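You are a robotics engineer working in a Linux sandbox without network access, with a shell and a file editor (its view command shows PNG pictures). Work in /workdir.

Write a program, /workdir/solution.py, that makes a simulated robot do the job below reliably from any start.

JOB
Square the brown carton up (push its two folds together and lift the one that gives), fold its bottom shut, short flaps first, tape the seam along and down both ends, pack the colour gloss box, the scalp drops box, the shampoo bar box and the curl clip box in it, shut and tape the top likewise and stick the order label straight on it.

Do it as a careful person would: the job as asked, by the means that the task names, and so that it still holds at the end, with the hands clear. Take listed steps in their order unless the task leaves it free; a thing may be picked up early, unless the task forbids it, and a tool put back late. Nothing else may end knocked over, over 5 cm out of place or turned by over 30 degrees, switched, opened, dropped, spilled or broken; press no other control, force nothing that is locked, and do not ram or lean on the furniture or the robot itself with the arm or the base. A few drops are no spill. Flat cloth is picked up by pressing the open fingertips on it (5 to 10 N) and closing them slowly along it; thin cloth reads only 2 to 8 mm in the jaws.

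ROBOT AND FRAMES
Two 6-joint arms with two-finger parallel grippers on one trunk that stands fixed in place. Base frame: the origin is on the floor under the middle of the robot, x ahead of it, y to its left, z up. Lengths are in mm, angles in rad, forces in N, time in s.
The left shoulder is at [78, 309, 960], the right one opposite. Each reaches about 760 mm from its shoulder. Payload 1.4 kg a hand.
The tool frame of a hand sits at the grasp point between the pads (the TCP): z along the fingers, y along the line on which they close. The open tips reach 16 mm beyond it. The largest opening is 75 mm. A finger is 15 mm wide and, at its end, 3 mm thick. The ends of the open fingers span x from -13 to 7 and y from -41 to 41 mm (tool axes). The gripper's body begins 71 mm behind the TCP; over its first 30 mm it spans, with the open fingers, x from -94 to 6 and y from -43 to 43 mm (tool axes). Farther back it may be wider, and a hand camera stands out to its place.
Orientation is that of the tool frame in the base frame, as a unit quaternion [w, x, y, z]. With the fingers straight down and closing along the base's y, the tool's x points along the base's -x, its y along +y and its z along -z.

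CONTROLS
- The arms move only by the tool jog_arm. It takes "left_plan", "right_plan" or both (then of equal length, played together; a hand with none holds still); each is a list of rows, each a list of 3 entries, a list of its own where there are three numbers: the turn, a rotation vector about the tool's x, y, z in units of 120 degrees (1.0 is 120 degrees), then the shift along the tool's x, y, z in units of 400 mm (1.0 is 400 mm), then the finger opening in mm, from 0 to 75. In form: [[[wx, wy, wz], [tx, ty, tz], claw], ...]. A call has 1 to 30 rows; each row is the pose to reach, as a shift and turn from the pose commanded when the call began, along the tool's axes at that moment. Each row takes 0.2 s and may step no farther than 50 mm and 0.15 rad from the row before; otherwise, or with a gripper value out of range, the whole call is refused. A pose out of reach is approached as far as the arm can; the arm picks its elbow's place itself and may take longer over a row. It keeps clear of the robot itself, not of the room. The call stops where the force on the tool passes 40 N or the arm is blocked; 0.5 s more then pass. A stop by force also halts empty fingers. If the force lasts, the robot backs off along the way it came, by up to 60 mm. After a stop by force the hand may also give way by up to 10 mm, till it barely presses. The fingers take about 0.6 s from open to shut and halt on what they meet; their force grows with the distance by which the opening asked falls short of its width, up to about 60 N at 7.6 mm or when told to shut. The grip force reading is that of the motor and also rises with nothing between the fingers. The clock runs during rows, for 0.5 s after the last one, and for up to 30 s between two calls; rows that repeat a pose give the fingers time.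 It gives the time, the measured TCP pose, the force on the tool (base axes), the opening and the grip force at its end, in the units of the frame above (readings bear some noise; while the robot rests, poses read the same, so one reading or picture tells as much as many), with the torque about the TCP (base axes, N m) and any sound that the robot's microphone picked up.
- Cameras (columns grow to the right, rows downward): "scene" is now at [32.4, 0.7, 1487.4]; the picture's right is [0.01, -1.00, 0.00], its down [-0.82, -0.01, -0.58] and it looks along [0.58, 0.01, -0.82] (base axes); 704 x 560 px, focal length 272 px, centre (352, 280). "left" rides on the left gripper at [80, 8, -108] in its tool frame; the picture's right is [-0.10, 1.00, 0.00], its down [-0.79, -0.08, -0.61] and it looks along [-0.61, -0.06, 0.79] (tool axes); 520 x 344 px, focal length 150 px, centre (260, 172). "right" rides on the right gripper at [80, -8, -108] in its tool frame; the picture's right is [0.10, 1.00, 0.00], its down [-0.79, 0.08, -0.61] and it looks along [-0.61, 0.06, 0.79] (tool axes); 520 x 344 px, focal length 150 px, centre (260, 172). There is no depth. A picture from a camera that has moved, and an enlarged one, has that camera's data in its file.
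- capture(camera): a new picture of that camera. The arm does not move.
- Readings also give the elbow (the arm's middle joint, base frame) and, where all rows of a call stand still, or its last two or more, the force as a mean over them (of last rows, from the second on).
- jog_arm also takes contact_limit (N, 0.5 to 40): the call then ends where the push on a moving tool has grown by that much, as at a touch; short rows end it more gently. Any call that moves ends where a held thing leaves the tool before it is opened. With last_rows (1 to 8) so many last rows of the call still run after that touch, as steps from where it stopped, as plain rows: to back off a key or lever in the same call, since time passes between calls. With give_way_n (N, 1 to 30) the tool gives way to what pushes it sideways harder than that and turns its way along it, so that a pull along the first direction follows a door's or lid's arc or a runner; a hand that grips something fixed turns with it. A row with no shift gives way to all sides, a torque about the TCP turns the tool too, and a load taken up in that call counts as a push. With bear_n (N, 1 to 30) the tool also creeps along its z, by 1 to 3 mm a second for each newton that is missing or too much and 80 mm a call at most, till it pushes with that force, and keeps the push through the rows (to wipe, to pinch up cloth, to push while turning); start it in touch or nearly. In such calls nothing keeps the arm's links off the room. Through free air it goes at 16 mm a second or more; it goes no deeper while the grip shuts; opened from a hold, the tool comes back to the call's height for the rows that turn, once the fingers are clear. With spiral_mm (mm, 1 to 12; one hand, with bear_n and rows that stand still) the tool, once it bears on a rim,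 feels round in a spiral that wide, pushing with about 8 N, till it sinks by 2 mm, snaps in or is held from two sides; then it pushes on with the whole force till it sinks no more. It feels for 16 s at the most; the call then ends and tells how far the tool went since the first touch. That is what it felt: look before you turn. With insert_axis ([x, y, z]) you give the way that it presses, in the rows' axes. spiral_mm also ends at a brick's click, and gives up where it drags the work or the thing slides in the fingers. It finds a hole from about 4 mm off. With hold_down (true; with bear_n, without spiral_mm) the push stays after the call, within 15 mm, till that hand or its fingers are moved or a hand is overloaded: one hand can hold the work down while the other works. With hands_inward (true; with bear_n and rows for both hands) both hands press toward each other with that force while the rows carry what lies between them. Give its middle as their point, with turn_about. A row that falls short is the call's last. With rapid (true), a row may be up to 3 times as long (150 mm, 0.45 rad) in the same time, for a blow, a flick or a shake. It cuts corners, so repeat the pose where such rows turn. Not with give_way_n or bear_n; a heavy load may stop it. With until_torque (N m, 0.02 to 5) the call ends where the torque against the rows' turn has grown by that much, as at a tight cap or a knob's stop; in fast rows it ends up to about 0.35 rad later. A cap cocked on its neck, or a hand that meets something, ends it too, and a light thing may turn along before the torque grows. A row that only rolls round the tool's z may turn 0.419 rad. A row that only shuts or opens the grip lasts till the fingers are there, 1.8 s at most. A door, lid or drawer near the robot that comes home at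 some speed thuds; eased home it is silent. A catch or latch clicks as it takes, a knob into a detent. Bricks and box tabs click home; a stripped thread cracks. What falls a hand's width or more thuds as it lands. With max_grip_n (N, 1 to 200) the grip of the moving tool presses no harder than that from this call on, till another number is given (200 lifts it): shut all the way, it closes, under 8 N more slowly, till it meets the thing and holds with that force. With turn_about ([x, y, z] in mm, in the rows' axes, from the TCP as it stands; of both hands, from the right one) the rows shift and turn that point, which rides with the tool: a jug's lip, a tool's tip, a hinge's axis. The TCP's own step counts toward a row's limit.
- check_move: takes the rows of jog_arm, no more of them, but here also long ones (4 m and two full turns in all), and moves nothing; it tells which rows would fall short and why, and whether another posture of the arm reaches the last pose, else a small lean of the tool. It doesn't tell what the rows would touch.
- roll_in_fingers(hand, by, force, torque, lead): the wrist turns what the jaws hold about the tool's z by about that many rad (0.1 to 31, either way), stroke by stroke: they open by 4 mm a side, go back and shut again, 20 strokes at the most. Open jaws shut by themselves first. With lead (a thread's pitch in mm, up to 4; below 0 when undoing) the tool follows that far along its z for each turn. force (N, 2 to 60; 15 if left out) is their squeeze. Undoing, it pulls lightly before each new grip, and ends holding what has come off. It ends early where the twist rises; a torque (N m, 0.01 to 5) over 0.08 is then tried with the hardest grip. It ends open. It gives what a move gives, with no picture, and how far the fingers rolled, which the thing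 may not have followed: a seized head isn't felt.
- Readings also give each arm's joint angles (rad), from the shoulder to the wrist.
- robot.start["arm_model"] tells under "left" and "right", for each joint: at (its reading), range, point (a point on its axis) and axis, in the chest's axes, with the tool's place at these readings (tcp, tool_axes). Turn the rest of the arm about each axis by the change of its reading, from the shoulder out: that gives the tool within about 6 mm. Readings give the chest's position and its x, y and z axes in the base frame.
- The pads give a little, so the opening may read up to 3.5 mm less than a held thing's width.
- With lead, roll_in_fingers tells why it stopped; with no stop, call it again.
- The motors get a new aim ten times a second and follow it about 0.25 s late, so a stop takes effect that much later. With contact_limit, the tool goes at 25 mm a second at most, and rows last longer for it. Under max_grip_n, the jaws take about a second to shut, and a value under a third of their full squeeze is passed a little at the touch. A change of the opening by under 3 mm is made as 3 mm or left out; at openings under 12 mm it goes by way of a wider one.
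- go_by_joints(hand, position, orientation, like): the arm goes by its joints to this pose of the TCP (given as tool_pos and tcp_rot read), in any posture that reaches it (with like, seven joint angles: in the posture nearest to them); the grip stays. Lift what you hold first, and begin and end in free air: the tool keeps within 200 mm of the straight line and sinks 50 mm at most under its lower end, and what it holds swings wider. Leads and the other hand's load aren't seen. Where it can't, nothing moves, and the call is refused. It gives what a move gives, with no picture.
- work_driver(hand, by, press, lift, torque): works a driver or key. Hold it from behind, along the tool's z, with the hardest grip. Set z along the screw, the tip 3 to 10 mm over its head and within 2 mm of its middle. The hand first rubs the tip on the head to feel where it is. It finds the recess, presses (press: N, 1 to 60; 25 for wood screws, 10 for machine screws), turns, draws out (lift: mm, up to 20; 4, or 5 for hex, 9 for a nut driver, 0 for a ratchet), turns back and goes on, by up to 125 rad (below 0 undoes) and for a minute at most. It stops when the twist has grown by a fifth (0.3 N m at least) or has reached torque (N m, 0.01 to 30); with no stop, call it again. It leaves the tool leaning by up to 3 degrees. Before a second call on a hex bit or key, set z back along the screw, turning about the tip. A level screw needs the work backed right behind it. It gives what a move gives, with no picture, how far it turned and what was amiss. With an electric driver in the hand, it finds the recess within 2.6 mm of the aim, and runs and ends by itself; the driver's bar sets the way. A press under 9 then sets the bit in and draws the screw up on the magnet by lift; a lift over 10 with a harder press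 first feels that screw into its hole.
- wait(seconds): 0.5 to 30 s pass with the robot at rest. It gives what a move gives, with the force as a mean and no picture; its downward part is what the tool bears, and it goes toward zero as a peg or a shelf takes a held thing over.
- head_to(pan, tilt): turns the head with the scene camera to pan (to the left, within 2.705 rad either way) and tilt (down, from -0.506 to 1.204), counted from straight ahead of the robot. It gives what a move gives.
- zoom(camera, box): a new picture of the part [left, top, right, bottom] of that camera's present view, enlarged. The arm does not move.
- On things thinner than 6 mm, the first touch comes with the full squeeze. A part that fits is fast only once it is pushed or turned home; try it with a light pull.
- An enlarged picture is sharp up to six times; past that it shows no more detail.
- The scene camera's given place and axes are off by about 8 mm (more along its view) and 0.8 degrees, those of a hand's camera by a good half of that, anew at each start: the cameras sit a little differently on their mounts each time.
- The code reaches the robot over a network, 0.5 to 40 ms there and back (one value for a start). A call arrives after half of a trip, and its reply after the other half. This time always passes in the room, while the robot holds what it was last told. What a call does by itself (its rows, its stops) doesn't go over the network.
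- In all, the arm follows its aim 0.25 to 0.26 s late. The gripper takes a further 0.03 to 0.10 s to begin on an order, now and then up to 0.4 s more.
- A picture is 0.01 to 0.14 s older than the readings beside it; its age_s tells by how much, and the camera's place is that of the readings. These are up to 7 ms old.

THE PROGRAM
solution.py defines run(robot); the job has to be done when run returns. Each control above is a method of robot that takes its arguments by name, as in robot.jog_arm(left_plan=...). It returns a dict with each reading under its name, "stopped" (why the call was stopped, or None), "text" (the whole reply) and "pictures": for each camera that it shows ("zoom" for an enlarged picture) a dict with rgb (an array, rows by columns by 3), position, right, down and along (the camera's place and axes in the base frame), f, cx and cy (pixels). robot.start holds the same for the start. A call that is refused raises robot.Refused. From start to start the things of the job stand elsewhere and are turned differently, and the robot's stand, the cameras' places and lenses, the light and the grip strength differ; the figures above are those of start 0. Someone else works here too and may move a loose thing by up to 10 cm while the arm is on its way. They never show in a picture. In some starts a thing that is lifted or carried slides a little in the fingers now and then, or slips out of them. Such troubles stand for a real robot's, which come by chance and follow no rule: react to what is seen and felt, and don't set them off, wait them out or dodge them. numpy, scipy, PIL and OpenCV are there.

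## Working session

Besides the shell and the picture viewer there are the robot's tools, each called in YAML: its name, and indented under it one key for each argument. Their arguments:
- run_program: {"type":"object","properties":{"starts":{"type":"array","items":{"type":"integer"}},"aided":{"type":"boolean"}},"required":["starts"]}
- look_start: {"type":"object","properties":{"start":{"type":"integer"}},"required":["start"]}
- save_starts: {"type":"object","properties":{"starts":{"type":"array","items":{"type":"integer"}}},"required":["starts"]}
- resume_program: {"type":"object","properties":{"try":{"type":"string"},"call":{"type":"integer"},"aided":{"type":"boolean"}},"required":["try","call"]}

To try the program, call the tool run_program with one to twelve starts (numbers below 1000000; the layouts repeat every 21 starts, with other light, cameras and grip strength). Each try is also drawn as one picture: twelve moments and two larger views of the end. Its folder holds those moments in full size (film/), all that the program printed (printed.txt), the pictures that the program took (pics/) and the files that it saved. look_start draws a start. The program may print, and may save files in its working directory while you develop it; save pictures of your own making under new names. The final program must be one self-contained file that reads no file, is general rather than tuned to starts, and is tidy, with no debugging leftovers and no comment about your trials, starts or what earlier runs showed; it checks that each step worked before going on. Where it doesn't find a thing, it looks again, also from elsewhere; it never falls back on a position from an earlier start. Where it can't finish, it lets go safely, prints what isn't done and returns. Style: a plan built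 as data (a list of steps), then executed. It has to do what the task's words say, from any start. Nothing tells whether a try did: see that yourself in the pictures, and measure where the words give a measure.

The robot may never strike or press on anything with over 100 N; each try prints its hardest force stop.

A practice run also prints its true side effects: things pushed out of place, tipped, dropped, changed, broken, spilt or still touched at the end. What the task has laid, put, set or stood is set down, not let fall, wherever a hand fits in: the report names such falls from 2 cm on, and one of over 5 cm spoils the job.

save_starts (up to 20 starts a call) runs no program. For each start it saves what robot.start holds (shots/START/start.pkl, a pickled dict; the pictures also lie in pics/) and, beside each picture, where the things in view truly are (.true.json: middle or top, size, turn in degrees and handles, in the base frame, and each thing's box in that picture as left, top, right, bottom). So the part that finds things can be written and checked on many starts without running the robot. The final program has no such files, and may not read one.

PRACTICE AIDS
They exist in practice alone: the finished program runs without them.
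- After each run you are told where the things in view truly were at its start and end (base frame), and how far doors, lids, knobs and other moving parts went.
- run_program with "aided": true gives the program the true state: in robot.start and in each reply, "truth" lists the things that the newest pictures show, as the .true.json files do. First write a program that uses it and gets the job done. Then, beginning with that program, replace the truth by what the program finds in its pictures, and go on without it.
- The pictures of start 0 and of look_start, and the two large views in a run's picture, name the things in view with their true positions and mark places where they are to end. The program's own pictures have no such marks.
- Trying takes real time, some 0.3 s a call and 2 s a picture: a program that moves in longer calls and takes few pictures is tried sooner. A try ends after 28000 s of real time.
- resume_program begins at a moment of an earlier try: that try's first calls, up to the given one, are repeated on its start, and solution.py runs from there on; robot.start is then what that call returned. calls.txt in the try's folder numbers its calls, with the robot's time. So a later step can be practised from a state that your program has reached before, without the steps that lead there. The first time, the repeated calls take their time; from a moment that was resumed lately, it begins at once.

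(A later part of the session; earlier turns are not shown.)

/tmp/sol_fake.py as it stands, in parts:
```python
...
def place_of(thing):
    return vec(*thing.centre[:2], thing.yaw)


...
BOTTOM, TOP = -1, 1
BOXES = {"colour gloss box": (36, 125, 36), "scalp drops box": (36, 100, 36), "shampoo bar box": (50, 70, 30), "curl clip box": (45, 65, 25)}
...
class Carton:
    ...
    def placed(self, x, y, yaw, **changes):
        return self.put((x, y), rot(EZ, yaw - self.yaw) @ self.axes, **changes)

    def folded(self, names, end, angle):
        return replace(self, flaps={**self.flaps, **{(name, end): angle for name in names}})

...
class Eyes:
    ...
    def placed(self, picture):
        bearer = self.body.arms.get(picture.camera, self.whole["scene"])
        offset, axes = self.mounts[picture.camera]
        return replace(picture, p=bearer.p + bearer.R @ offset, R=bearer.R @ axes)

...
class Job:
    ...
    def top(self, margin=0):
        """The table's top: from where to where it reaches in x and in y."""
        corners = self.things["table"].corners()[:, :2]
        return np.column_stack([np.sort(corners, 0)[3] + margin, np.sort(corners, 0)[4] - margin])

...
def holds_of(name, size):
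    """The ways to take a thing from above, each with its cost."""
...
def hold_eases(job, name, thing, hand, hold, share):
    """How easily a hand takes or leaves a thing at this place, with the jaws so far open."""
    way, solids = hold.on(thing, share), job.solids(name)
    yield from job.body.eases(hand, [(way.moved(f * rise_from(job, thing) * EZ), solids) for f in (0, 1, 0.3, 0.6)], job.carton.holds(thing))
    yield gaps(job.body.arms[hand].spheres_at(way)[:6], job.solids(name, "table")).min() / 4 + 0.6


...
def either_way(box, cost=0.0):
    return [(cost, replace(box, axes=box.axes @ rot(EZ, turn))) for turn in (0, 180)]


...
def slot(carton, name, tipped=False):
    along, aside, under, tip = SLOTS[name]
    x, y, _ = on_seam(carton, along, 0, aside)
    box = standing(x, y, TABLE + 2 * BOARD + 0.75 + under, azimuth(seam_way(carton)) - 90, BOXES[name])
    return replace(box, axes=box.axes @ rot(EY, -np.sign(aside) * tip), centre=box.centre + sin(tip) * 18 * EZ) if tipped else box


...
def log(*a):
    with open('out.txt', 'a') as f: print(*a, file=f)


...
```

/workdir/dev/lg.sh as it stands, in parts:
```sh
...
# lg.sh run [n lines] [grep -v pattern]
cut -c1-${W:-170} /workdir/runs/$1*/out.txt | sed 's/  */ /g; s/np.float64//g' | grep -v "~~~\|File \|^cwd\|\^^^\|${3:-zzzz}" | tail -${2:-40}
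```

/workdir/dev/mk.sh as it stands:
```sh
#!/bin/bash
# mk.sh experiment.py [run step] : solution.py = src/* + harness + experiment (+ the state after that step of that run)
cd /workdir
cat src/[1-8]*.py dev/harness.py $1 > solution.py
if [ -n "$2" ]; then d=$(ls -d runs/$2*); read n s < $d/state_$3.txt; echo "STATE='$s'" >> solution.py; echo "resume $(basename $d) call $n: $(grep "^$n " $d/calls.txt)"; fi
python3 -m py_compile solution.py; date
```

```bash
cd /workdir && for k in 13 2; do grep " roll \|MISHAP\|   tape" runs/086_start$k/out.txt | sed 's/  */ /g; s/t=[0-9.]* r //; s/ w=.*//; s/tip=[^e]*//' | awk '{printf "%s%s", $0, (/roll/ ? " |" : "\n")}' | sed 's/roll //g' | cut -c1-420; done; awk '/== short/{f=1} /== long/{exit} f' runs/086_start2/out.txt | cut -c1-150 | sed 's/  */ /g; s/np.float64//g' | grep -v "confirm\|near\|^aim" | awk '/trace/{n++; if(n%3) next} 1' | head -60
```

```text
MISHAP square the carton is not as it should be # 242
 #501 e=[-0.9 -2.1 0. ] re=[-0.4 0.2 -0.7] | #502 e=[-2.2 5.1 1.7] re=[2. 0.6 0.4] | #503 e=[-3.3 6. 1.4] re=[2. 0.6 0.6] | #504 e=[-2.2 -4.1 -6.9] re=[-1.1 0.9 -0.7] | #505 e=[ 4.6 -35.8 -10.3] re=[-11.3 1.1 -5.3] |MISHAP tape1 the tape gun is caught # 505
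 #560 e=[-0.7 -3.8 0.4] re=[-0.2 -0. -0.7] | #561 e=[-1.7 2. 3.5] re=[1.1 0.5 0.1] | #562 e=[-11.1 24.9 -0.1] re=[6.5 3.4 3.6] | #563 e=[-10.7 15.5 -8. ] re=[4.3 3.3 1.8] | #564 e=[-1.9 4.5 -1.1] re=[1. 0.9 0.9] | #569 e=[ 1.6 10.1 0.4] re=[2.6 0.4 1. ] | tape [0.47, 0.5, 0.49, 0.48, 0.49, 0.47, 0.47, 0.48, 0.47, 0.46, 0.46, 0.44, 0.45]
 tape [0.43, 0.41, 0.41, 0.4, 0.38]
 #669 e=[ 1.1 -4. 0.3] re=[-0.4 -0.1 -0.3] | #670 e=[-0.7 -1.7 -2.2] re=[ 0.1 0.6 -0.9] | #671 e=[-12.6 26.1 -8.2] re=[6.9 4.1 3.8] | #672 e=[-9.6 15.1 -8.6] re=[4.1 3.2 2. ] | #673 e=[-0.7 4.7 -3.1] re=[1.3 0.7 0.8] | #678 e=[ 0.7 9.1 -1.2] re=[2.1 0.1 1.1] | tape [0.47, 0.49, 0.49, 0.48, 0.48, 0.48, 0.47, 0.47, 0.48, 0.47, 0.46, 0.47, 0.46]
 tape [0.42, 0.42, 0.41, 0.4, 0.39]
MISHAP tlong the long flaps do not fold # 1152
MISHAP tlong an arm was held up on its way # 1244
MISHAP tlong an arm was held up on its way # 1338
MISHAP tlong an arm was held up on its way # 1357
MISHAP long the long flaps do not fold # 414
 #494 e=[ 0.5 -4. 1.6] re=[-0.7 -0.4 -0.5] | #495 e=[ 0.3 -2.8 -0.8] re=[-0.1 0.1 -0.5] | #496 e=[-11.8 26.9 -5.1] re=[7.2 4.2 3.7] | #497 e=[-8.6 15.6 -6.9] re=[4. 3.4 2.2] | #498 e=[1.8 7.9 0. ] re=[1.8 0.2 1.1] | #503 e=[1.9 9.7 1.5] re=[ 2.5 -0.3 1.3] | tape [0.41, 0.43, 0.43, 0.43, 0.42, 0.42, 0.43, 0.43, 0.4, 0.4, 0.41, 0.39, 0.38]
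 tape [0.39, 0.39, 0.42, 0.4, 0.42]
 #607 e=[-0.4 -4. 0.1] re=[-0.6 -0.1 -0.7] | #608 e=[ 0.1 -3.3 0. ] re=[-0.8 -0.3 -0.6] | #609 e=[-13.1 25.3 -3.6] re=[7. 4.5 3.4] | #610 e=[-10.2 14.9 -7.5] re=[4.2 3.8 2. ] | #611 e=[-6.3 5.1 1.7] re=[1.6 0.7 1.3] | #616 e=[0.7 9.8 2.5] re=[ 2.4 -0.4 1.2] | tape [0.41, 0.42, 0.41, 0.4, 0.41, 0.42, 0.42, 0.41, 0.41, 0.4, 0.39, 0.4, 0.39]
 tape [0.39, 0.38, 0.41, 0.4, 0.41]
MISHAP colour the colour gloss box does not get down to its place # 763
MISHAP colour an arm was held up on its way # 777
MISHAP colour no way to pack the colour gloss box # 840
MISHAP colour no way to pack the colour gloss box # 875
== short done #260 t=493.4 cpu=15.3
 seen #264 [ 417.9 -123.6 864. ] psi=103.7 ang=87.6 rb=89 lb=89 s=[0.53, 0.53, 0.53, 0.53, 0.53] moved=[ 0. -0.2] 0.2
 TRUE #264 [ 426.3 -126.5 864. ] psi=104.3 ang=87.4 up=[0. 0.] n=3
fold {'left': Touch(key=('back', -1), angle=90, push=(6.5), radius=(51.14285714285714), aside=0.0), 'right': Touch(key=('front', -
 ?? #270 l e=[-2.8 2.4 -7.7] p=[515.5 -82.4 954.5] q=[0.59, 0.99, 0.6, 0.92, 1.01, -0.79] dq=[ 0. 0.1 -1.4 -0.1 -0.1 0.1] cmd=[-0.2 -1.8 -2.5 0
 trace l [ 484.2 -107.1 951.1] e=[ 6.4 6.7 -4.3] o=[-3.8 -8.3 6.5] r [ 337.6 -136.5 895.8] e=[ 0.5 0.3 -0.3] o=[-1.4 -0.1 -1.3]
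 trace l [ 475.8 -112.9 949.4] e=[13.6 6.2 5.1] o=[-16. -12. 1.1] r [ 337. -138.2 896. ] e=[ 0.1 -1.3 -0. ] o=[ 0.5 2.1 -0.3]
 trace l [ 475. -116.7 942.2] e=[24.3 5.8 16.1] o=[-16.7 -6. -9.2] r [ 336.1 -135.8 896. ] e=[-0.8 1. 0. ] o=[ 1.6 1.3 -0.2]
 trace l [ 475. -117.6 935.9] e=[27.4 5.6 18.2] o=[-16.4 -3.6 -10.8] r [ 336.9 -137.4 895.2] e=[ 0. -0.5 -0.8] o=[1.4 2.2 0.6]
 ?? #286 l e=[21.3 2.4 14.4] p=[ 467.6 -108.5 955.6] q=[0.7, 0.7, 1.17, 0.5, 1.13, -0.68] dq=[ 0.8 0.2 1.3 2.1 -2.5 0.4] cmd=[ 0.7 1.7 -1.2 
 seen #294 [ 420.5 -126.4 864. ] psi=103.9 ang=87.8 rb=89 bb=20 lb=89 s=[0.55, 0.55, 0.56, 0.56, 0.42] moved=[ 2.6 -2.9] 0.2
 TRUE #294 [ 429.3 -129.5 864. ] psi=104.3 ang=87.4 up=[0. 0.] n=3
fold {'left': Touch(key=('back', -1), angle=90, push=(6.5), radius=(51.14285714285714), aside=0.0), 'right': Touch(key=('front', -
 ?? #300 r e=[-1.9 -2.1 -3.9] p=[ 306.3 -150.2 902.4] q=[1.03, -0.12, 2.63, 0.11, 2.26, -1.25] dq=[-0.1 -0.1 -1. 1. -0. -0.1] cmd=[ 0.3 0.7 0
 trace l [ 475.1 -118.1 949. ] e=[7.7 2.9 1.1] o=[-8.5 -5.1 5. ] r [ 340.8 -142.9 896.6] e=[-0.6 0. 1. ] o=[ 2.7 1. -1.6]
 trace l [ 469.7 -119.4 946.6] e=[14.8 5.1 15.6] o=[-16.7 -6.8 -8.7] r [ 340.9 -143. 895.1] e=[-0.6 0. -0.5] o=[ 4. 1.7 -1.3]
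 trace l [ 440.4 -130.6 920.5] e=[-7.7 -4.4 2.9] o=[ -8.1 3.6 -16.8] r [ 342. -142.5 893.7] e=[ 0.7 0.5 -1.8] o=[3.6 1.7 3.2]
 seen #322 [ 416. -127. 864.] psi=104.2 ang=87.3 rb=89 bb=51 lb=89 s=[0.56, 0.56, 0.57, 0.57, 0.57] moved=[-4.5 -0.6] 0.3
 TRUE #322 [ 426.7 -128.5 864. ] psi=105.8 ang=87.3 up=[0. 0.] n=2
fold {'left': Touch(key=('front', -1), angle=90, push=(6.5), radius=(51.14285714285714), aside=0.0), 'right': Touch(key=('back', -
 trace l [ 344.8 -142.3 945.4] e=[-11. -1.2 -9.8] o=[12.3 0.1 12. ] r [ 503.6 -105.8 899.9] e=[7. 1.6 0.2] o=[-10.7 -2.7 -1.8]
 trace l [ 348. -142.9 927. ] e=[-23.3 -5.8 -15.1] o=[15.5 3.2 12.3] r [ 507.6 -104.6 901.9] e=[10.2 2.6 2. ] o=[-19. -4.9 -4. ]
 trace l [ 350.1 -136.4 895.7] e=[-33.8 -3.3 -26.9] o=[15.5 1.8 12.5] r [ 510. -103.8 902.2] e=[12.4 3.2 2.2] o=[-18.8 -4.8 -4.8]
 trace l [ 354.4 -134. 890.7] e=[-36. -3.8 -23.9] o=[16.5 1.8 11.1] r [ 512.2 -103. 903.5] e=[14.4 4.1 3.5] o=[-18.9 -4.8 -4.5]
 ?? #345 l e=[-25.8 -2.3 -22.3] p=[ 353.9 -126.2 917.8] q=[1.01, 0.41, 1.84, 0.13, 1.46, -1.61] dq=[-1.3 -0.5 -1. -3.1 3.7 -0.3] cmd=[-0.8 -2.5 
 ?? #345 r e=[23.9 6.5 8. ] p=[ 519.8 -107.6 922.3] q=[0.34, 0.76, 1.01, 1.12, 1.19, -1.21] dq=[-0. 0.3 0.6 5.1 -0.7 0.8] cmd=[-0. 1.7 -0.
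 ?? #346 r e=[21.8 5.8 7.6] p=[ 517.7 -108.4 921.9] q=[0.34, 0.76, 1.01, 1.12, 1.19, -1.21] dq=[-0. 0.3 0.6 4.6 -0.7 0.7] cmd=[ 0. 1.7 0.
 seen #353 [ 388.5 -127.4 864. ] psi=100.9 ang=87.1 rb=89 bb=51 lb=89 s=[0.32, 0.54, 0.54, 0.54, 0.54] moved=[-27.5 -0.4] -3.2
 TRUE #353 [ 398.8 -130.5 864. ] psi=101.1 ang=87.4 rb=89 up=[ 0. -0.] n=5
fold {'left': Touch(key=('front', -1), angle=90, push=(6.5), radius=(51.14285714285714), aside=0.0), 'right': Touch(key=('back', -
 trace l [ 313.9 -143.2 942.2] e=[-11.5 -3.9 -5.1] o=[15.6 1.5 12.4] r [ 472.7 -111.6 897.5] e=[ 3.5 1.4 -1.3] o=[-3.9 -1.2 6.3]
 trace l [ 326.9 -142.4 938.7] e=[-22.8 -8.6 -4.1] o=[17.9 6.1 6.5] r [ 482.6 -107. 899.6] e=[12. 5.4 0.5] o=[-18. -7.9 3.8]
 trace l [ 334.4 -146.1 921.3] e=[-26.8 -14.1 -2.2] o=[17.7 8.7 3.3] r [ 489.6 -105. 899.4] e=[18.5 7.1 0.2] o=[-18.4 -7.7 0.8]
 ?? #379 r e=[25. 9.3 4.9] p=[ 493.5 -107. 919.4] q=[0.44, 0.69, 1.14, 1.08, 1.4, -1.13] dq=[ 0.2 0.2 0.1 6. -0.2 0.8] cmd=[ 0.2 1.9 -0.9
 ?? #380 r e=[22.6 9.1 4.4] p=[ 491.1 -107.1 918.8] q=[0.44, 0.69, 1.13, 1.1, 1.4, -1.14] dq=[ 0. -0.1 0.7 4.9 -0.2 1. ] cmd=[ 0.5 1.6 -0.4 
 seen #387 [ 401.7 -119.7 864. ] psi=97.4 ang=87.5 fb=10 rb=89 bb=52 lb=89 s=[0.56, 0.56, 0.56, 0.56, 0.56] moved=[13.2 7.7] -3.6
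 TRUE #387 [ 410.3 -122.4 864. ] psi=98.1 ang=87.4 rb=89 up=[-0. 0.] n=4
fold {'left': Touch(key=('front', -1), angle=90, push=(6.5), radius=(51.14285714285714), aside=0.0), 'right': Touch(key=('back', -
 trace l [ 333.5 -129.7 957. ] e=[-1.6 -2.1 1.3] o=[ 1.1 1.5 -0.9] r [ 488.4 -112.1 899.9] e=[3.4 0.3 1. ] o=[-2.4 -0.2 -0.7]
 trace l [ 350.9 -128.1 944.1] e=[-2.8 -1.4 -2.2] o=[9.4 4.9 3. ] r [ 487.8 -112.4 900. ] e=[ 2.4 -0.2 1. ] o=[-8.2 -0.7 -2.6]
 trace l [ 364.4 -126.4 926.7] e=[-7.9 -4.6 -3.8] o=[16. 9.1 7.8] r [ 488. -111.4 899.6] e=[2.3 0.8 0.5] o=[-13.2 -2.1 -4.7]
 trace l [ 387.3 -115.7 918.3] e=[4.1 1.4 0.2] o=[9.5 8.1 4.9] r [ 485.2 -111.7 898. ] e=[-0.6 0.4 -1.1] o=[-17. -3.1 -5.5]
MISHAP long the long flaps do not fold # 414
 seen #426 [ 396.6 -122.8 864. ] psi=96.5 ang=89.9 fb=52 rb=89 bb=52 lb=89 s=[0.57, 0.57, 0.57, 0.56, 0.57] moved=[-5. -3.1] -0.9
 TRUE #426 [ 406.1 -125.9 865. ] psi=97.0 ang=89.7 rb=89 up=[-0.8 -0.6] n=4
```

```bash
cd /workdir && t() { awk "/== $2 /{f=1} /== $3 /{exit} f" runs/$1/out.txt | grep "trace\|^fold" | sed 's/np.float64//g; s/  */ /g; s/\[ /[/g; s/Touch(key=//g; s/, radius[^)]*)*, aside=0.0//g' | awk '/fold/{n=0} /trace/{n++; if(n%2) next} 1' | cut -c1-140; }; echo 2 short; t 086_start2 stand short; echo 13 long; t 086_start13 short long;  echo 12 long; t 074_start12 short long; ls runs | tail -15 | tr '\n' ' '
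```

```text
2 short
fold {'left': ('left', -1), angle=np.int64(148), push=(5.0)), 'right': ('right', -1), angle=np.int64(148), push=(5.0))}
 trace l [391.4 -21.4 947.8] e=[1.9 1.4 -0.8] o=[-1.3 1.9 -0.9] r [449.1 -229.8 951.2] e=[0.5 0.4 2.5] o=[0.1 -0.1 -1.7]
 trace l [390.5 -29.4 940.5] e=[-1.9 5.6 -1.9] o=[2. -6. 3.1] r [446.1 -220.2 941.4] e=[0.7 -2.5 -1.1] o=[-1.3 5.9 0.7]
 trace l [393. -41.8 930.8] e=[-2.1 3.7 -2. ] o=[4.8 -10.9 6.1] r [443.5 -206.9 931.3] e=[1.1 0. -1.8] o=[-2.5 6. 2.8]
 trace l [395.5 -54.5 923.8] e=[-2.3 8.6 -0.9] o=[6.2 -18.2 5.5] r [440.1 -196.7 922.9] e=[0.5 -7.3 -1.9] o=[-3.6 15.4 4.5]
 trace l [398. -61.9 916.4] e=[-1.9 8.9 5.6] o=[5. -19.4 0.3] r [437.8 -188.3 915.1] e=[0.1 -6.6 4.2] o=[-2.2 19.8 2.2]
 trace l [399.2 -63.6 894.5] e=[-1.5 7.5 0.3] o=[4.2 -19.3 3.1] r [437.8 -187.1 899.4] e=[1.4 -5.5 5.1] o=[-2.7 19.8 -0.1]
 trace l [402.9 -62. 861.6] e=[2.7 3.4 -16.6] o=[0.6 -14.5 13.7] r [432.8 -186.4 863.9] e=[-2.8 0.9 -14.4] o=[1. 13.5 14.8]
 trace l [396.8 -52.8 847.6] e=[-1.6 1.2 -18.1] o=[1.1 -6.4 18.9] r [437.7 -193. 864.5] e=[0.2 5.2 -1.4] o=[1.9 5.2 18.9]
 trace l [396.2 -48.8 848.7] e=[-1.7 2.4 -14.8] o=[1.9 -4.2 19.5] r [442.5 -199.3 871. ] e=[3.8 1.8 7.2] o=[-3.9 2.6 8.2]
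13 long
fold {'left': ('front', -1), angle=0, push=0.5), 'right': ('back', -1), angle=90, push=(6.5))}
 trace l [338.6 -147. 891.6] e=[0.2 3. -2.4] o=[2.2 -2.5 4.8] r [479.4 -138.5 951.3] e=[-8.5 -2.2 -4.9] o=[5.6 2.3 1.4]
 trace l [338.9 -148.1 892.3] e=[0.5 1.8 -1.7] o=[1.3 -5. 8.6] r [479.1 -138.1 949.9] e=[3.7 0.3 -0. ] o=[3.6 2.5 2.1]
 trace l [337.7 -148.2 893.2] e=[-0.8 1.5 -0.6] o=[2.1 -7. 9.8] r [473.2 -138. 948.2] e=[8.2 1.2 7.7] o=[-6.5 0.4 -5.5]
 trace l [338.9 -150.9 898.3] e=[0.3 -1.2 4.3] o=[2.5 -7. 8.1] r [455.8 -140.8 923.9] e=[1.4 -2.8 -4.5] o=[-10.1 3.1 -4.6]
 trace l [338.3 -155.7 898.6] e=[-0.1 -5.4 4.4] o=[3.7 1.1 2.6] r [451. -134. 916.6] e=[2.7 1.6 2.1] o=[-13.3 0.9 -6.8]
fold {'left': ('front', -1), angle=90, push=(6.5)), 'right': ('back', -1), angle=0, push=0.5)}
 trace l [338.6 -151.5 952. ] e=[-7.5 -1.7 -4.3] o=[6.2 1.2 3.9] r [497.4 -124.5 897.3] e=[2.4 0.8 -1.8] o=[-2.9 -0.1 2.6]
 trace l [345.2 -146.6 932.6] e=[-13.5 2.3 -19.1] o=[15. 1.1 13.2] r [507.3 -121.1 898.9] e=[11.6 3.9 -0.3] o=[-13.5 -3.5 3.5]
 trace l [341.8 -150. 918.2] e=[-26.9 -3.1 -23.7] o=[15.2 1.2 12.9] r [505.8 -122.2 903.3] e=[9.5 2.6 4. ] o=[-19.3 -5.3 -0.3]
 trace l [345.6 -145.8 898.5] e=[-31.9 -0.6 -31.4] o=[14.8 0.8 13.5] r [509.5 -121.3 903.9] e=[12.8 3.4 4.4] o=[-19. -5.1 -3.4]
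 trace l [347. -142.1 883.9] e=[-40.9 -1. -31. ] o=[15.4 0.3 12.7] r [508.7 -121.3 903.1] e=[12.1 3.4 3.6] o=[-18.9 -5.2 -3.9]
 trace l [349.1 -141.7 885.9] e=[-39.3 -0.8 -28.4] o=[16.1 0.3 11.8] r [510.6 -121.7 903.9] e=[13.8 3. 4.4] o=[-18.9 -4.9 -4.3]
fold {'left': ('front', -1), angle=90, push=(6.5)), 'right': ('back', -1), angle=0, push=0.5)}
 trace l [331.5 -150.9 955.4] e=[-8.7 -5.8 -0.3] o=[9.1 4.2 2.2] r [489.8 -131.4 898.7] e=[0.1 -0.4 -0.2] o=[-1.7 0.5 0.8]
 trace l [348.9 -146.7 947. ] e=[-4.2 -2.2 -3.3] o=[15.8 7.7 7.3] r [495. -129.2 899.8] e=[4.8 1.7 0.8] o=[-8.3 -2.1 1.2]
 trace l [358.9 -146.2 938.4] e=[-4.7 -3.2 -2.1] o=[16. 9. 7.9] r [494.6 -131.4 899.5] e=[4.2 -0.5 0.4] o=[-14.5 -2.1 0.8]
 trace l [367. -144.1 924.5] e=[-10.3 -6. -5.3] o=[15.8 9. 8.3] r [492. -130.4 899.9] e=[1.4 0.5 0.8] o=[-16.9 -2.4 -0.7]
 trace l [387.6 -137.4 915.2] e=[0.5 -3.6 -2.6] o=[14.5 11.4 7.6] r [492.6 -130.3 900.3] e=[1.8 0.5 1.1] o=[-19.7 -3.1 -1.9]
12 long
```

```bash
cd /workdir; awk "/== tshort /{f=1} /== tlong /{exit} f" runs/079_start12/out.txt | grep "trace\|^fold\|TRUE" | sed 's/np.float64//g; s/  */ /g; s/\[ /[/g; s/Touch(key=//g' | awk '/fold/{n=0} /trace/{n++; if(n%2) next} 1' | cut -c1-150 | head -24
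```

```text
 TRUE #804 [421.5 -147.8 790. ] psi=-73.6 ang=87.1 up=[0. 0.] n=2
fold {'left': ('back', 1), angle=90, push=(7.0), radius=55.0, aside=0.0), 'right': ('left', 1), angle=(112.0), push=10, radius=45, aside=(-30.0))}
 trace l [503.6 -111.5 890. ] e=[0. 0.8 0.1] o=[-0.1 0. -0.9] r [404. -217.1 846.8] e=[-0.2 -0.8 -2.4] o=[0.5 1.9 1.7]
 trace l [504.7 -110. 887.7] e=[1.2 2.4 -2.2] o=[0.7 -0.7 2.2] r [406.5 -216.1 828.2] e=[2.4 -0.3 -3.9] o=[-0.7 2.1 6.6]
 trace l [498.8 -115. 894.2] e=[2. -0.6 4.2] o=[0.4 0.8 -0.3] r [406.8 -217.1 828.6] e=[1.7 0.6 4.8] o=[-4.1 1.6 0.3]
 trace l [472.1 -122.7 889.2] e=[-8. -3.3 1.1] o=[7.2 4.5 -3.3] r [406. -217.8 826.9] e=[0.8 -0.1 3.1] o=[-5.1 1.2 -3.8]
 trace l [466.3 -125.6 882.6] e=[1.8 3. -0.8] o=[5.4 1.8 -4. ] r [406.1 -217.7 826.2] e=[1. -0. 2.4] o=[-6.3 1. -7.5]
 trace l [462.3 -129.3 875.8] e=[10. 7.4 1.5] o=[-5.2 -5.7 -2.5] r [406.4 -217.4 826.4] e=[1.3 0.2 2.6] o=[-8. 1.3 -10.9]
 trace l [435.8 -141.6 842.6] e=[-7.3 -1.2 -17. ] o=[4.5 -4.9 11.7] r [406.1 -217.4 826.1] e=[0.9 0.3 2.3] o=[-9.2 0.9 -14.2]
 trace l [437.9 -139. 841.4] e=[-1.9 2.2 -1.3] o=[7.7 -7.4 13.8] r [406.3 -217.8 825.9] e=[1. -0.3 2. ] o=[-10.5 0.8 -17. ]
 trace l [438.3 -140.2 841.1] e=[-1.4 0.9 -0.8] o=[9.7 -8.7 14.2] r [405.6 -217.4 825.6] e=[0.3 0.1 1.7] o=[-9.7 0.6 -17.5]
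 TRUE #840 [420.5 -147.8 790. ] psi=-73.3 ang=87.4 up=[0. 0.] n=2
fold {'left': ('front', 1), angle=90, push=(7.0), radius=55.0, aside=0.0), 'right': ('back', 1), angle=0, push=0.5, radius=-14, aside=0.0)}
 trace l [352. -176.3 892.6] e=[-3.9 -4.9 1.2] o=[6.4 5.5 0.7] r [500.3 -118.5 823.4] e=[5. 1.6 -1.7] o=[-7. -3. 2.3]
 trace l [392.7 -149.6 890.4] e=[19.1 17.1 5.2] o=[-16. -12. -1.3] r [469.1 -125.4 828. ] e=[-23.4 -4.7 3.1] o=[19.8 2.7 1.1]
 trace l [402.3 -150.5 884.2] e=[17. 13. 10.9] o=[-15.2 -11.5 -6. ] r [492.6 -120.3 830.5] e=[-0.8 0.2 5.6] o=[19.5 3.2 -2.9]
 trace l [412.5 -153.9 873.2] e=[19.4 7.8 14.6] o=[-15.4 -8.3 -9.6] r [497.4 -119.6 823.5] e=[3.6 0.9 -1.4] o=[16.4 2.2 0.3]
 trace l [411.8 -151.2 847.5] e=[10.6 6.5 5.3] o=[-16.5 -9.5 -6.2] r [500.8 -118.5 825.6] e=[6.3 1.8 0.7] o=[5.2 -0.2 2.9]
 TRUE #870 [354.4 -181.5 790. ] psi=-56.7 ang=88.6 ft=37 lt=87 up=[-0. 0.] n=5
fold {'left': ('back', 1), angle=0, push=0.5, radius=-14, aside=0.0), 'right': ('front', 1), angle=90, push=(7.0), radius=55.0, aside=0.0)}
 trace l [419.9 -131.5 821.5] e=[2.1 2.6 -1.9] o=[-2.3 -3.2 2.2] r [322.4 -198.7 869.4] e=[2.1 1.1 -0.6] o=[-2.6 -0.8 0.8]
 trace l [418.8 -132.6 823.6] e=[0.9 1.4 0.2] o=[-3.6 -5.8 2.6] r [328.1 -195.5 855.3] e=[0. -1.2 0.2] o=[-3.6 -0.3 0.5]
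 trace l [418.2 -133.5 823.9] e=[0.3 0.5 0.5] o=[-4. -6.5 1.9] r [331.8 -193.1 841. ] e=[-1.9 -2.8 0.8] o=[-1.4 2.7 -0.1]
 TRUE #903 [354.1 -181.5 790. ] psi=-56.9 ang=88.6 ft=52 lt=88 up=[0. -0.] n=5
```

```bash
cd /workdir && awk '/== upright/{f=1} f' runs/086_start2/out.txt | cut -c1-200 | sed 's/  */ /g; s/np.float64//g' | grep -v "^aim" | head -48
```

```text
== upright done #691 t=1389.0 cpu=16.6
 seen #692 [ 446.2 -148. 789.8] psi=-90.8 ang=88.0 fb=90 rb=90 bb=90 lb=90 lt=6 s=[0.6, 0.6] moved=[-0.2 0. ] -0.1
 TRUE #692 [ 455.4 -150.5 790. ] psi=-90.8 ang=87.5 rb=90 lb=92 lt=6 bb=90 up=[ 0. -0.] n=10
 near #698 t=1408.8 l tip=[443.5 -24.1 809.4] e=[ 0.4 -0.5 0.5] re=[ 0.1 -0.1 0. ] w=0.0
 near #698 t=1408.8 r tip=[ 449.5 -271.7 810.3] e=[0.5 0.4 0.2] re=[-0. -0.1 0.2] w=0.0
 seen #704 [390.5 -99.3 789.8] psi=-75.7 ang=87.4 fb=90 rb=90 bb=90 lb=90 lt=6 s=[0.62, 0.63] moved=[10.5 4.2] -0.7
 TRUE #704 [ 399.5 -101.8 790. ] psi=-75.3 ang=87.4 lt=6 rb=90 lb=92 fb=90 bb=90 up=[-0. -0.] n=11
 confirm [527.5 387.1 100.8] 1.05
carry colour gloss box left [ 0. 2.8 18.8] [0.0, -0.17, -0.98] [527.5 387.1 100.8] -> [529.4 386.5 100.4]
 confirm [526.7 388.4 101. -1. ] 1.36
 down #718 t=1440.2 l tip=[524.2 387.7 758.1] e=[-2.4 -0.6 -1.8] re=[-0.2 0.3 0. ] w=59.7
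 shut #719 t=1442.7 l tip=[528.6 389.5 762.6] e=[1.8 1. 2.6] re=[ 0.2 -0.3 0.1] w=35.4
 lift #720 t=1444.4 l tip=[526.2 388.1 814. ] e=[-0.4 -0.2 -5.9] re=[-0.3 0.5 0. ] w=35.4
 reseat [-0.5 0.1 1.6] [-0. 0.3 -0.2] 1.38
 true ([539.0, 384.0, 814.0], 101.0, 0) est [530.4 388.5 811. ] was [529.8 388.2 812.4]
 lower #728 t=1451.7 l tip=[528.9 387.2 817. ] e=[-1.7 -0. -3.1] re=[-0.2 0.4 -0.2] w=35.4
 low #731 t=1455.9 l tip=[529.1 387.3 770.1] e=[-1.5 0. -1. ] re=[0. 0.2 0.2] w=35.4
 set #732 t=1457.3 l tip=[527.2 386.2 760.9] e=[-3.3 -1. -4.2] re=[-0.3 0.5 0. ] w=35.4
 free #735 t=1461.3 l tip=[533.4 387.8 795.2] e=[2.6 0.5 5. ] re=[ 0.1 -0.6 0.1] w=47.4
 ?? free #735 l e=[2.6 0.5 5. ] p=[530.4 387.2 810.9] q=[-0.18, 0.96, 1.08, 0.91, 1.57, 0.0] dq=[ 0. 0.3 0.6 -0.3 0. -0.1] cmd=[-0. 1.8 -1.6 1.4 0.7 -0.5] apart=566 trunk=120
 confirm [526.1 387.4 100.8] 1.05
carry colour gloss box left [ 0. -7.4 14.3] [0.0, -0.71, -0.71] [526.1 387.4 100.8] -> [ 426.1 -133.6 14.3]
 confirm [525. 386.7 101. -2.5] 1.39
 ?? #745 l e=[ 4.5 -0.7 4.7] p=[536.8 387.5 800.5] q=[-0.17, 0.61, 1.98, -0.25, 1.58, 0.01] dq=[-0.1 0.2 0.5 0.1 0.1 -0.1] cmd=[ 0.3 -1.9 -1. -1.3 0.7 0.6] apart=554 trunk=152
 down #746 t=1475.1 l tip=[542.8 389.7 758.6] e=[-0.6 -0.6 0.1] re=[-0.1 -0.2 -0. ] w=60.5
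 shut #747 t=1477.6 l tip=[543. 389.8 757.5] e=[-0.4 -0.5 -0.9] re=[-0.1 0. -0. ] w=35.5
 lift #748 t=1479.5 l tip=[539.8 390.2 814.8] e=[-3.5 -0.1 -3.5] re=[-0.3 0.5 0.1] w=35.5
 ?? #752 l e=[-1.3 0.5 -5.1] p=[ 425. -140.2 955.4] q=[0.82, 0.73, 1.07, 0.62, 1.28, -0.42] dq=[-0. -0.5 0.1 -0.5 0.1 -0. ] cmd=[ 0.4 -3.2 -1.1 -2.2 0.8 0.6] apart=296 trunk=117
 reseat [-0.7 -0.8 0.3] [-0.2 1.4 -0.2] 1.1
 true ([433.0, -136.0, 941.0], 14.0, 6) est [ 423.9 -133.5 942.6] was [ 424.6 -133. 942.2]
 lower #756 t=1490.9 l tip=[ 428.3 -151.2 941.5] e=[-2.2 -0.4 -7.8] re=[ 0.3 0.3 -0.1] w=35.5
 ?? lower #756 l e=[-2.2 -0.4 -7.8] p=[ 424.6 -140.2 952.5] q=[0.81, 0.7, 1.14, 0.54, 1.26, -0.43] dq=[-0.2 -0.1 -1.3 1. -0.1 -0.1] cmd=[-0.2 1.2 0. -1.5 -1.2 -0.6] apart=296 trunk=117
 lower #758 t=1494.0 l tip=[ 430.4 -153. 892.8] e=[-0.2 -2.1 -1.6] re=[-0.5 -0.2 -0.2] w=35.4
 lower #760 t=1497.1 l tip=[ 442.5 -169.3 896.4] e=[ 10.8 -17.7 55.8] re=[-4.7 -5.4 0.8] w=35.4
 ?? lower #760 l e=[ 10.8 -17.7 55.8] p=[ 437.7 -157.5 906.1] q=[0.82, 0.73, 1.36, 0.16, 1.29, -0.42] dq=[-0.8 3.8 2.3 1.2 -1.6 -0.6] cmd=[-1.8 6.4 5. -1.5 -1.7 -1.6] apart=301 trunk=116
 low #763 t=1501.7 l tip=[ 448.3 -167. 825.9] e=[ 16.8 -15.3 49.1] re=[-4.5 -6.1 -0.5] w=35.4
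 ?? low #763 l e=[ 16.8 -15.3 49.1] p=[ 443.6 -155.1 835.5] q=[0.81, 0.85, 1.45, -0.04, 1.27, -0.45] dq=[-0.1 3.9 0.5 2.6 -0.6 1.4] cmd=[-0.9 6.5 3.3 5.3 -1.6 2.9] apart=326 trunk=121
MISHAP colour the colour gloss box does not get down to its place # 763
 no route left [(30, -20), (32, 39)] 1 10 [0.81, 0.85, 1.45, -0.04, 1.27, -0.45] [-0.18, 0.53, 2.0, -0.2, 1.58, 0.01]
 no route left [(30, -20), (32, 39)] 1 10 [0.81, 0.85, 1.45, -0.04, 1.27, -0.45] [-0.18, 0.53, 2.0, -0.2, 1.58, 0.01]
 no route left [(30, -20), (32, 39)] 1 10 [0.81, 0.84, 1.45, -0.04, 1.27, -0.45] [-0.18, 0.53, 2.0, -0.2, 1.58, 0.01]
 no route left [(30, -20), (32, 39)] 1 10 [0.81, 0.84, 1.45, -0.04, 1.27, -0.45] [-0.18, 0.53, 2.0, -0.2, 1.58, 0.01]
 no route left [(30, -20), (30, 154)] 1 10 [0.81, 0.84, 1.45, -0.04, 1.27, -0.45] [-1.13, 0.21, 1.51, 1.42, 1.57, -0.08]
 seen #773 [ 411.1 -128.6 789.8] psi=-70.3 ang=87.4 fb=90 rb=90 rt=50 bb=90 lb=90 s=[0.4, 0.66] moved=[ 20.6 -29.3] 5.4
 TRUE #773 [ 420. -130.7 790.5] psi=-70.1 ang=87.4 up=[-0.2 -0.4] n=3
 ?? #775 l e=[-19.7 13.5 -19. ] p=[338.3 24. 805.4] q=[0.52, 0.58, 1.93, 0.5, 1.2, 1.61] dq=[ 0.4 -1.4 -2.3 -1.7 0.4 -0. ] cmd=[ 0.5 1.3 0.4 -1.9 -1.5 1.6] apart=273 trunk=136
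MISHAP colour an arm was held up on its way # 777
 ?? #784 l e=[-13. -3. -18.2] p=[518.1 385.3 805.4] q=[-0.18, 0.55, 2.04, -0.21, 1.57, 0.01] dq=[-0.1 -1.1 -1.9 0.5 0.1 0. ] cmd=[ 0.1 1.6 0.8 -1.4 0.6 -0.7] apart=554 trunk=156
```

```bash
cd /workdir && cat > dev/xp.py <<'E'
def show(job):
    base=job.carton; log(job.packing_spot, job.work_spot)
    for name in BOXES:
      for dx,dy,yaw,lt in ((0,0,105,0),(10,4,105,0),(10,4,105,6),(-10,0,105,0),(0,15,105,0),(0,-15,105,0),(0,0,99,0),(0,0,111,0),(0,0,118,0),(0,30,118,0),(0,50,110,0)):
        job.carton=base.placed(*(job.packing_spot+(dx,dy)),yaw-180).folded(['left'],TOP,lt)
        best=[]
        for _,goal in either_way(slot(job.carton,name,True)):
            for c,h in holds_of(name,goal.size):
                e=list(hold_eases(job,name,goal,'left',h,0.25)); best.append((round(min(e),2),int(np.argmin(e)),h.R[:,2].round(2).tolist(),round(h.p[1])))
        best.sort(reverse=True); log(name[:6],dx,dy,yaw,lt,best[0],sum(b[0]>.25 for b in best))
STEPS=[('upright',survey),('show',show)]
E
dev/mk.sh dev/xp.py >/dev/null; cp solution.py /tmp/sol_fake.py; mkdir -p /tmp/fake/2; cp runs/086_start2/state_upright.txt /tmp/fake/2/; python3 dev/fake.py 2 - upright; sed 's/np.float64//' /tmp/fake/2/out.txt | grep -v cwd | head -50
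```

```text
[ 380.  -103.5] [ 419.4 -150. ]
colour 0 0 105 0 ((0.34), 4, [0.0, 0.71, -0.71], 26) 4
colour 10 4 105 0 ((0.34), 6, [0.0, -0.71, -0.71], -26) 4
colour 10 4 105 6 ((0.34), 6, [0.0, -0.71, -0.71], -26) 4
colour -10 0 105 0 ((0.34), 4, [0.0, 0.71, -0.71], 26) 4
colour 0 15 105 0 ((0.38), 4, [0.0, 0.53, -0.85], 10) 6
colour 0 -15 105 0 ((0.34), 6, [0.0, 0.71, -0.71], 26) 4
colour 0 0 99 0 ((0.34), 6, [0.0, 0.71, -0.71], 26) 4
colour 0 0 111 0 ((0.34), 4, [0.0, 0.71, -0.71], 26) 4
colour 0 0 118 0 ((0.34), 6, [0.0, 0.71, -0.71], 26) 4
colour 0 30 118 0 ((0.38), 4, [0.0, 0.53, -0.85], 10) 6
colour 0 50 110 0 ((0.38), 4, [0.0, 0.53, -0.85], 10) 6
scalp  0 0 105 0 ((0.34), 6, [0.0, 0.71, -0.71], 19) 4
scalp  10 4 105 0 ((0.34), 6, [0.0, 0.71, -0.71], 19) 4
scalp  10 4 105 6 ((0.34), 6, [0.0, 0.71, -0.71], 19) 4
scalp  -10 0 105 0 ((0.34), 6, [0.0, 0.71, -0.71], 19) 4
scalp  0 15 105 0 ((0.38), 4, [0.0, 0.53, -0.85], 7) 6
scalp  0 -15 105 0 ((0.34), 6, [0.0, 0.71, -0.71], 19) 4
scalp  0 0 99 0 ((0.34), 6, [0.0, 0.71, -0.71], 19) 4
scalp  0 0 111 0 ((0.34), 4, [0.0, 0.71, -0.71], 19) 4
scalp  0 0 118 0 ((0.34), 6, [0.0, 0.71, -0.71], 19) 4
scalp  0 30 118 0 ((0.38), 4, [0.0, 0.53, -0.85], 7) 6
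scalp  0 50 110 0 ((0.38), 4, [0.0, 0.53, -0.85], 7) 8
shampo 0 0 105 0 ((0.46), 4, [0.0, 0.71, -0.71], 10) 14
shampo 10 4 105 0 ((0.46), 4, [0.0, 0.71, -0.71], 10) 12
shampo 10 4 105 6 ((0.46), 4, [0.0, 0.71, -0.71], 10) 12
shampo -10 0 105 0 ((0.53), 4, [0.0, 0.53, -0.85], -8) 14
shampo 0 15 105 0 ((0.53), 4, [0.0, 0.53, -0.85], -8) 16
shampo 0 -15 105 0 ((0.46), 4, [0.0, 0.71, -0.71], 10) 10
shampo 0 0 99 0 ((0.46), 4, [0.0, 0.71, -0.71], 10) 12
shampo 0 0 111 0 ((0.46), 4, [0.0, 0.71, -0.71], 10) 14
shampo 0 0 118 0 ((0.46), 4, [0.0, 0.71, -0.71], 10) 14
shampo 0 30 118 0 ((0.53), 4, [0.0, 0.53, -0.85], -8) 16
shampo 0 50 110 0 ((0.53), 4, [0.0, 0.53, -0.85], -8) 18
curl c 0 0 105 0 ((0.33), 4, [0.0, 0.71, -0.71], 8) 4
curl c 10 4 105 0 ((0.33), 4, [0.0, 0.71, -0.71], 8) 4
curl c 10 4 105 6 ((0.33), 4, [0.0, 0.71, -0.71], 8) 4
curl c -10 0 105 0 ((0.4), 4, [0.0, 0.53, -0.85], -8) 6
curl c 0 15 105 0 ((0.4), 4, [0.0, 0.53, -0.85], 1) 8
curl c 0 -15 105 0 ((0.33), 4, [0.0, 0.71, -0.71], 8) 4
curl c 0 0 99 0 ((0.33), 4, [0.0, 0.71, -0.71], 8) 4
curl c 0 0 111 0 (0.39, 1, [0.0, 0.53, -0.85], -8) 6
curl c 0 0 118 0 ((0.4), 4, [0.0, 0.53, -0.85], -8) 6
curl c 0 30 118 0 ((0.4), 4, [0.0, 0.53, -0.85], 1) 8
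curl c 0 50 110 0 ((0.4), 4, [0.0, 0.53, -0.85], 1) 8
== show done #691 t=1389.0 cpu=46.8
```

```bash
cd /workdir && cat > dev/xp.py <<'E'
def show(job):
    base=job.carton; name='colour gloss box'
    job.carton=base.placed(390.5,-99.3,-75.7)
    log({n:place_of(t) for n,t in job.things.items()}, job.top())
    for _,goal in either_way(slot(job.carton,name,True)):
        for c,h in holds_of(name,goal.size):
            e=list(hold_eases(job,name,goal,'left',h,0.25))
            if min(e)>0.1: log(round(min(e),2),h.R[:,2].round(2).tolist(),h.R[:,0].round(2).tolist(),round(h.p[1]),np.round(list(hold_eases(job,name,job.things[name],'left',h,1)),2).tolist())
STEPS=[('upright',survey),('show',show)]
E
dev/mk.sh dev/xp.py >/dev/null; cp solution.py /tmp/sol_fake.py;  python3 dev/fake.py 2 - upright; sed 's/np.float64//g; s/array//g' /tmp/fake/2/out.txt | grep -v cwd | head -50
```

```text
{'table': ([ 587.7, -164.3,   -0.2]), 'leaflet': ([ 778.3, -221.2,   -9. ]), 'order label': ([605.7, 119.6,   4.4]), 'scalp drops box': ([357.8, 262.6,  25.5]), 'curl clip box': ([539.7, 258.1,  34.3]), 'label feeder': ([631.6, 121.6,   4.4]), 'shampoo bar box': ([402.5, 361.5, -79.3]), 'colour gloss box': ([527.5, 387.1, 100.8]), 'tape gun': ([ 447.7, -482.9,   39. ])} [[ 239.4  936. ]
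 [-763.3  434.6]]
0.3 [0.0, -0.71, -0.71] [0.0, 0.71, -0.71] -7 [3.55, 3.67, 3.57, 3.6, 0.08, 2.28, 0.74, 1.4, 12.98]
0.34 [0.0, -0.71, -0.71] [0.0, 0.71, -0.71] -26 [3.87, 3.99, 3.89, 3.92, 0.08, 2.28, 0.74, 1.4, 14.06]
0.3 [0.0, 0.71, -0.71] [0.0, -0.71, -0.71] 7 [-3.49, -3.49, -3.49, -3.49, 2.17, 2.62, 2.31, 2.44, 35.05]
0.34 [0.0, 0.71, -0.71] [0.0, -0.71, -0.71] 26 [-3.48, -3.48, -3.48, -3.48, 2.18, 2.63, 2.32, 2.45, 26.21]
== show done #691 t=1389.0 cpu=1.1
```

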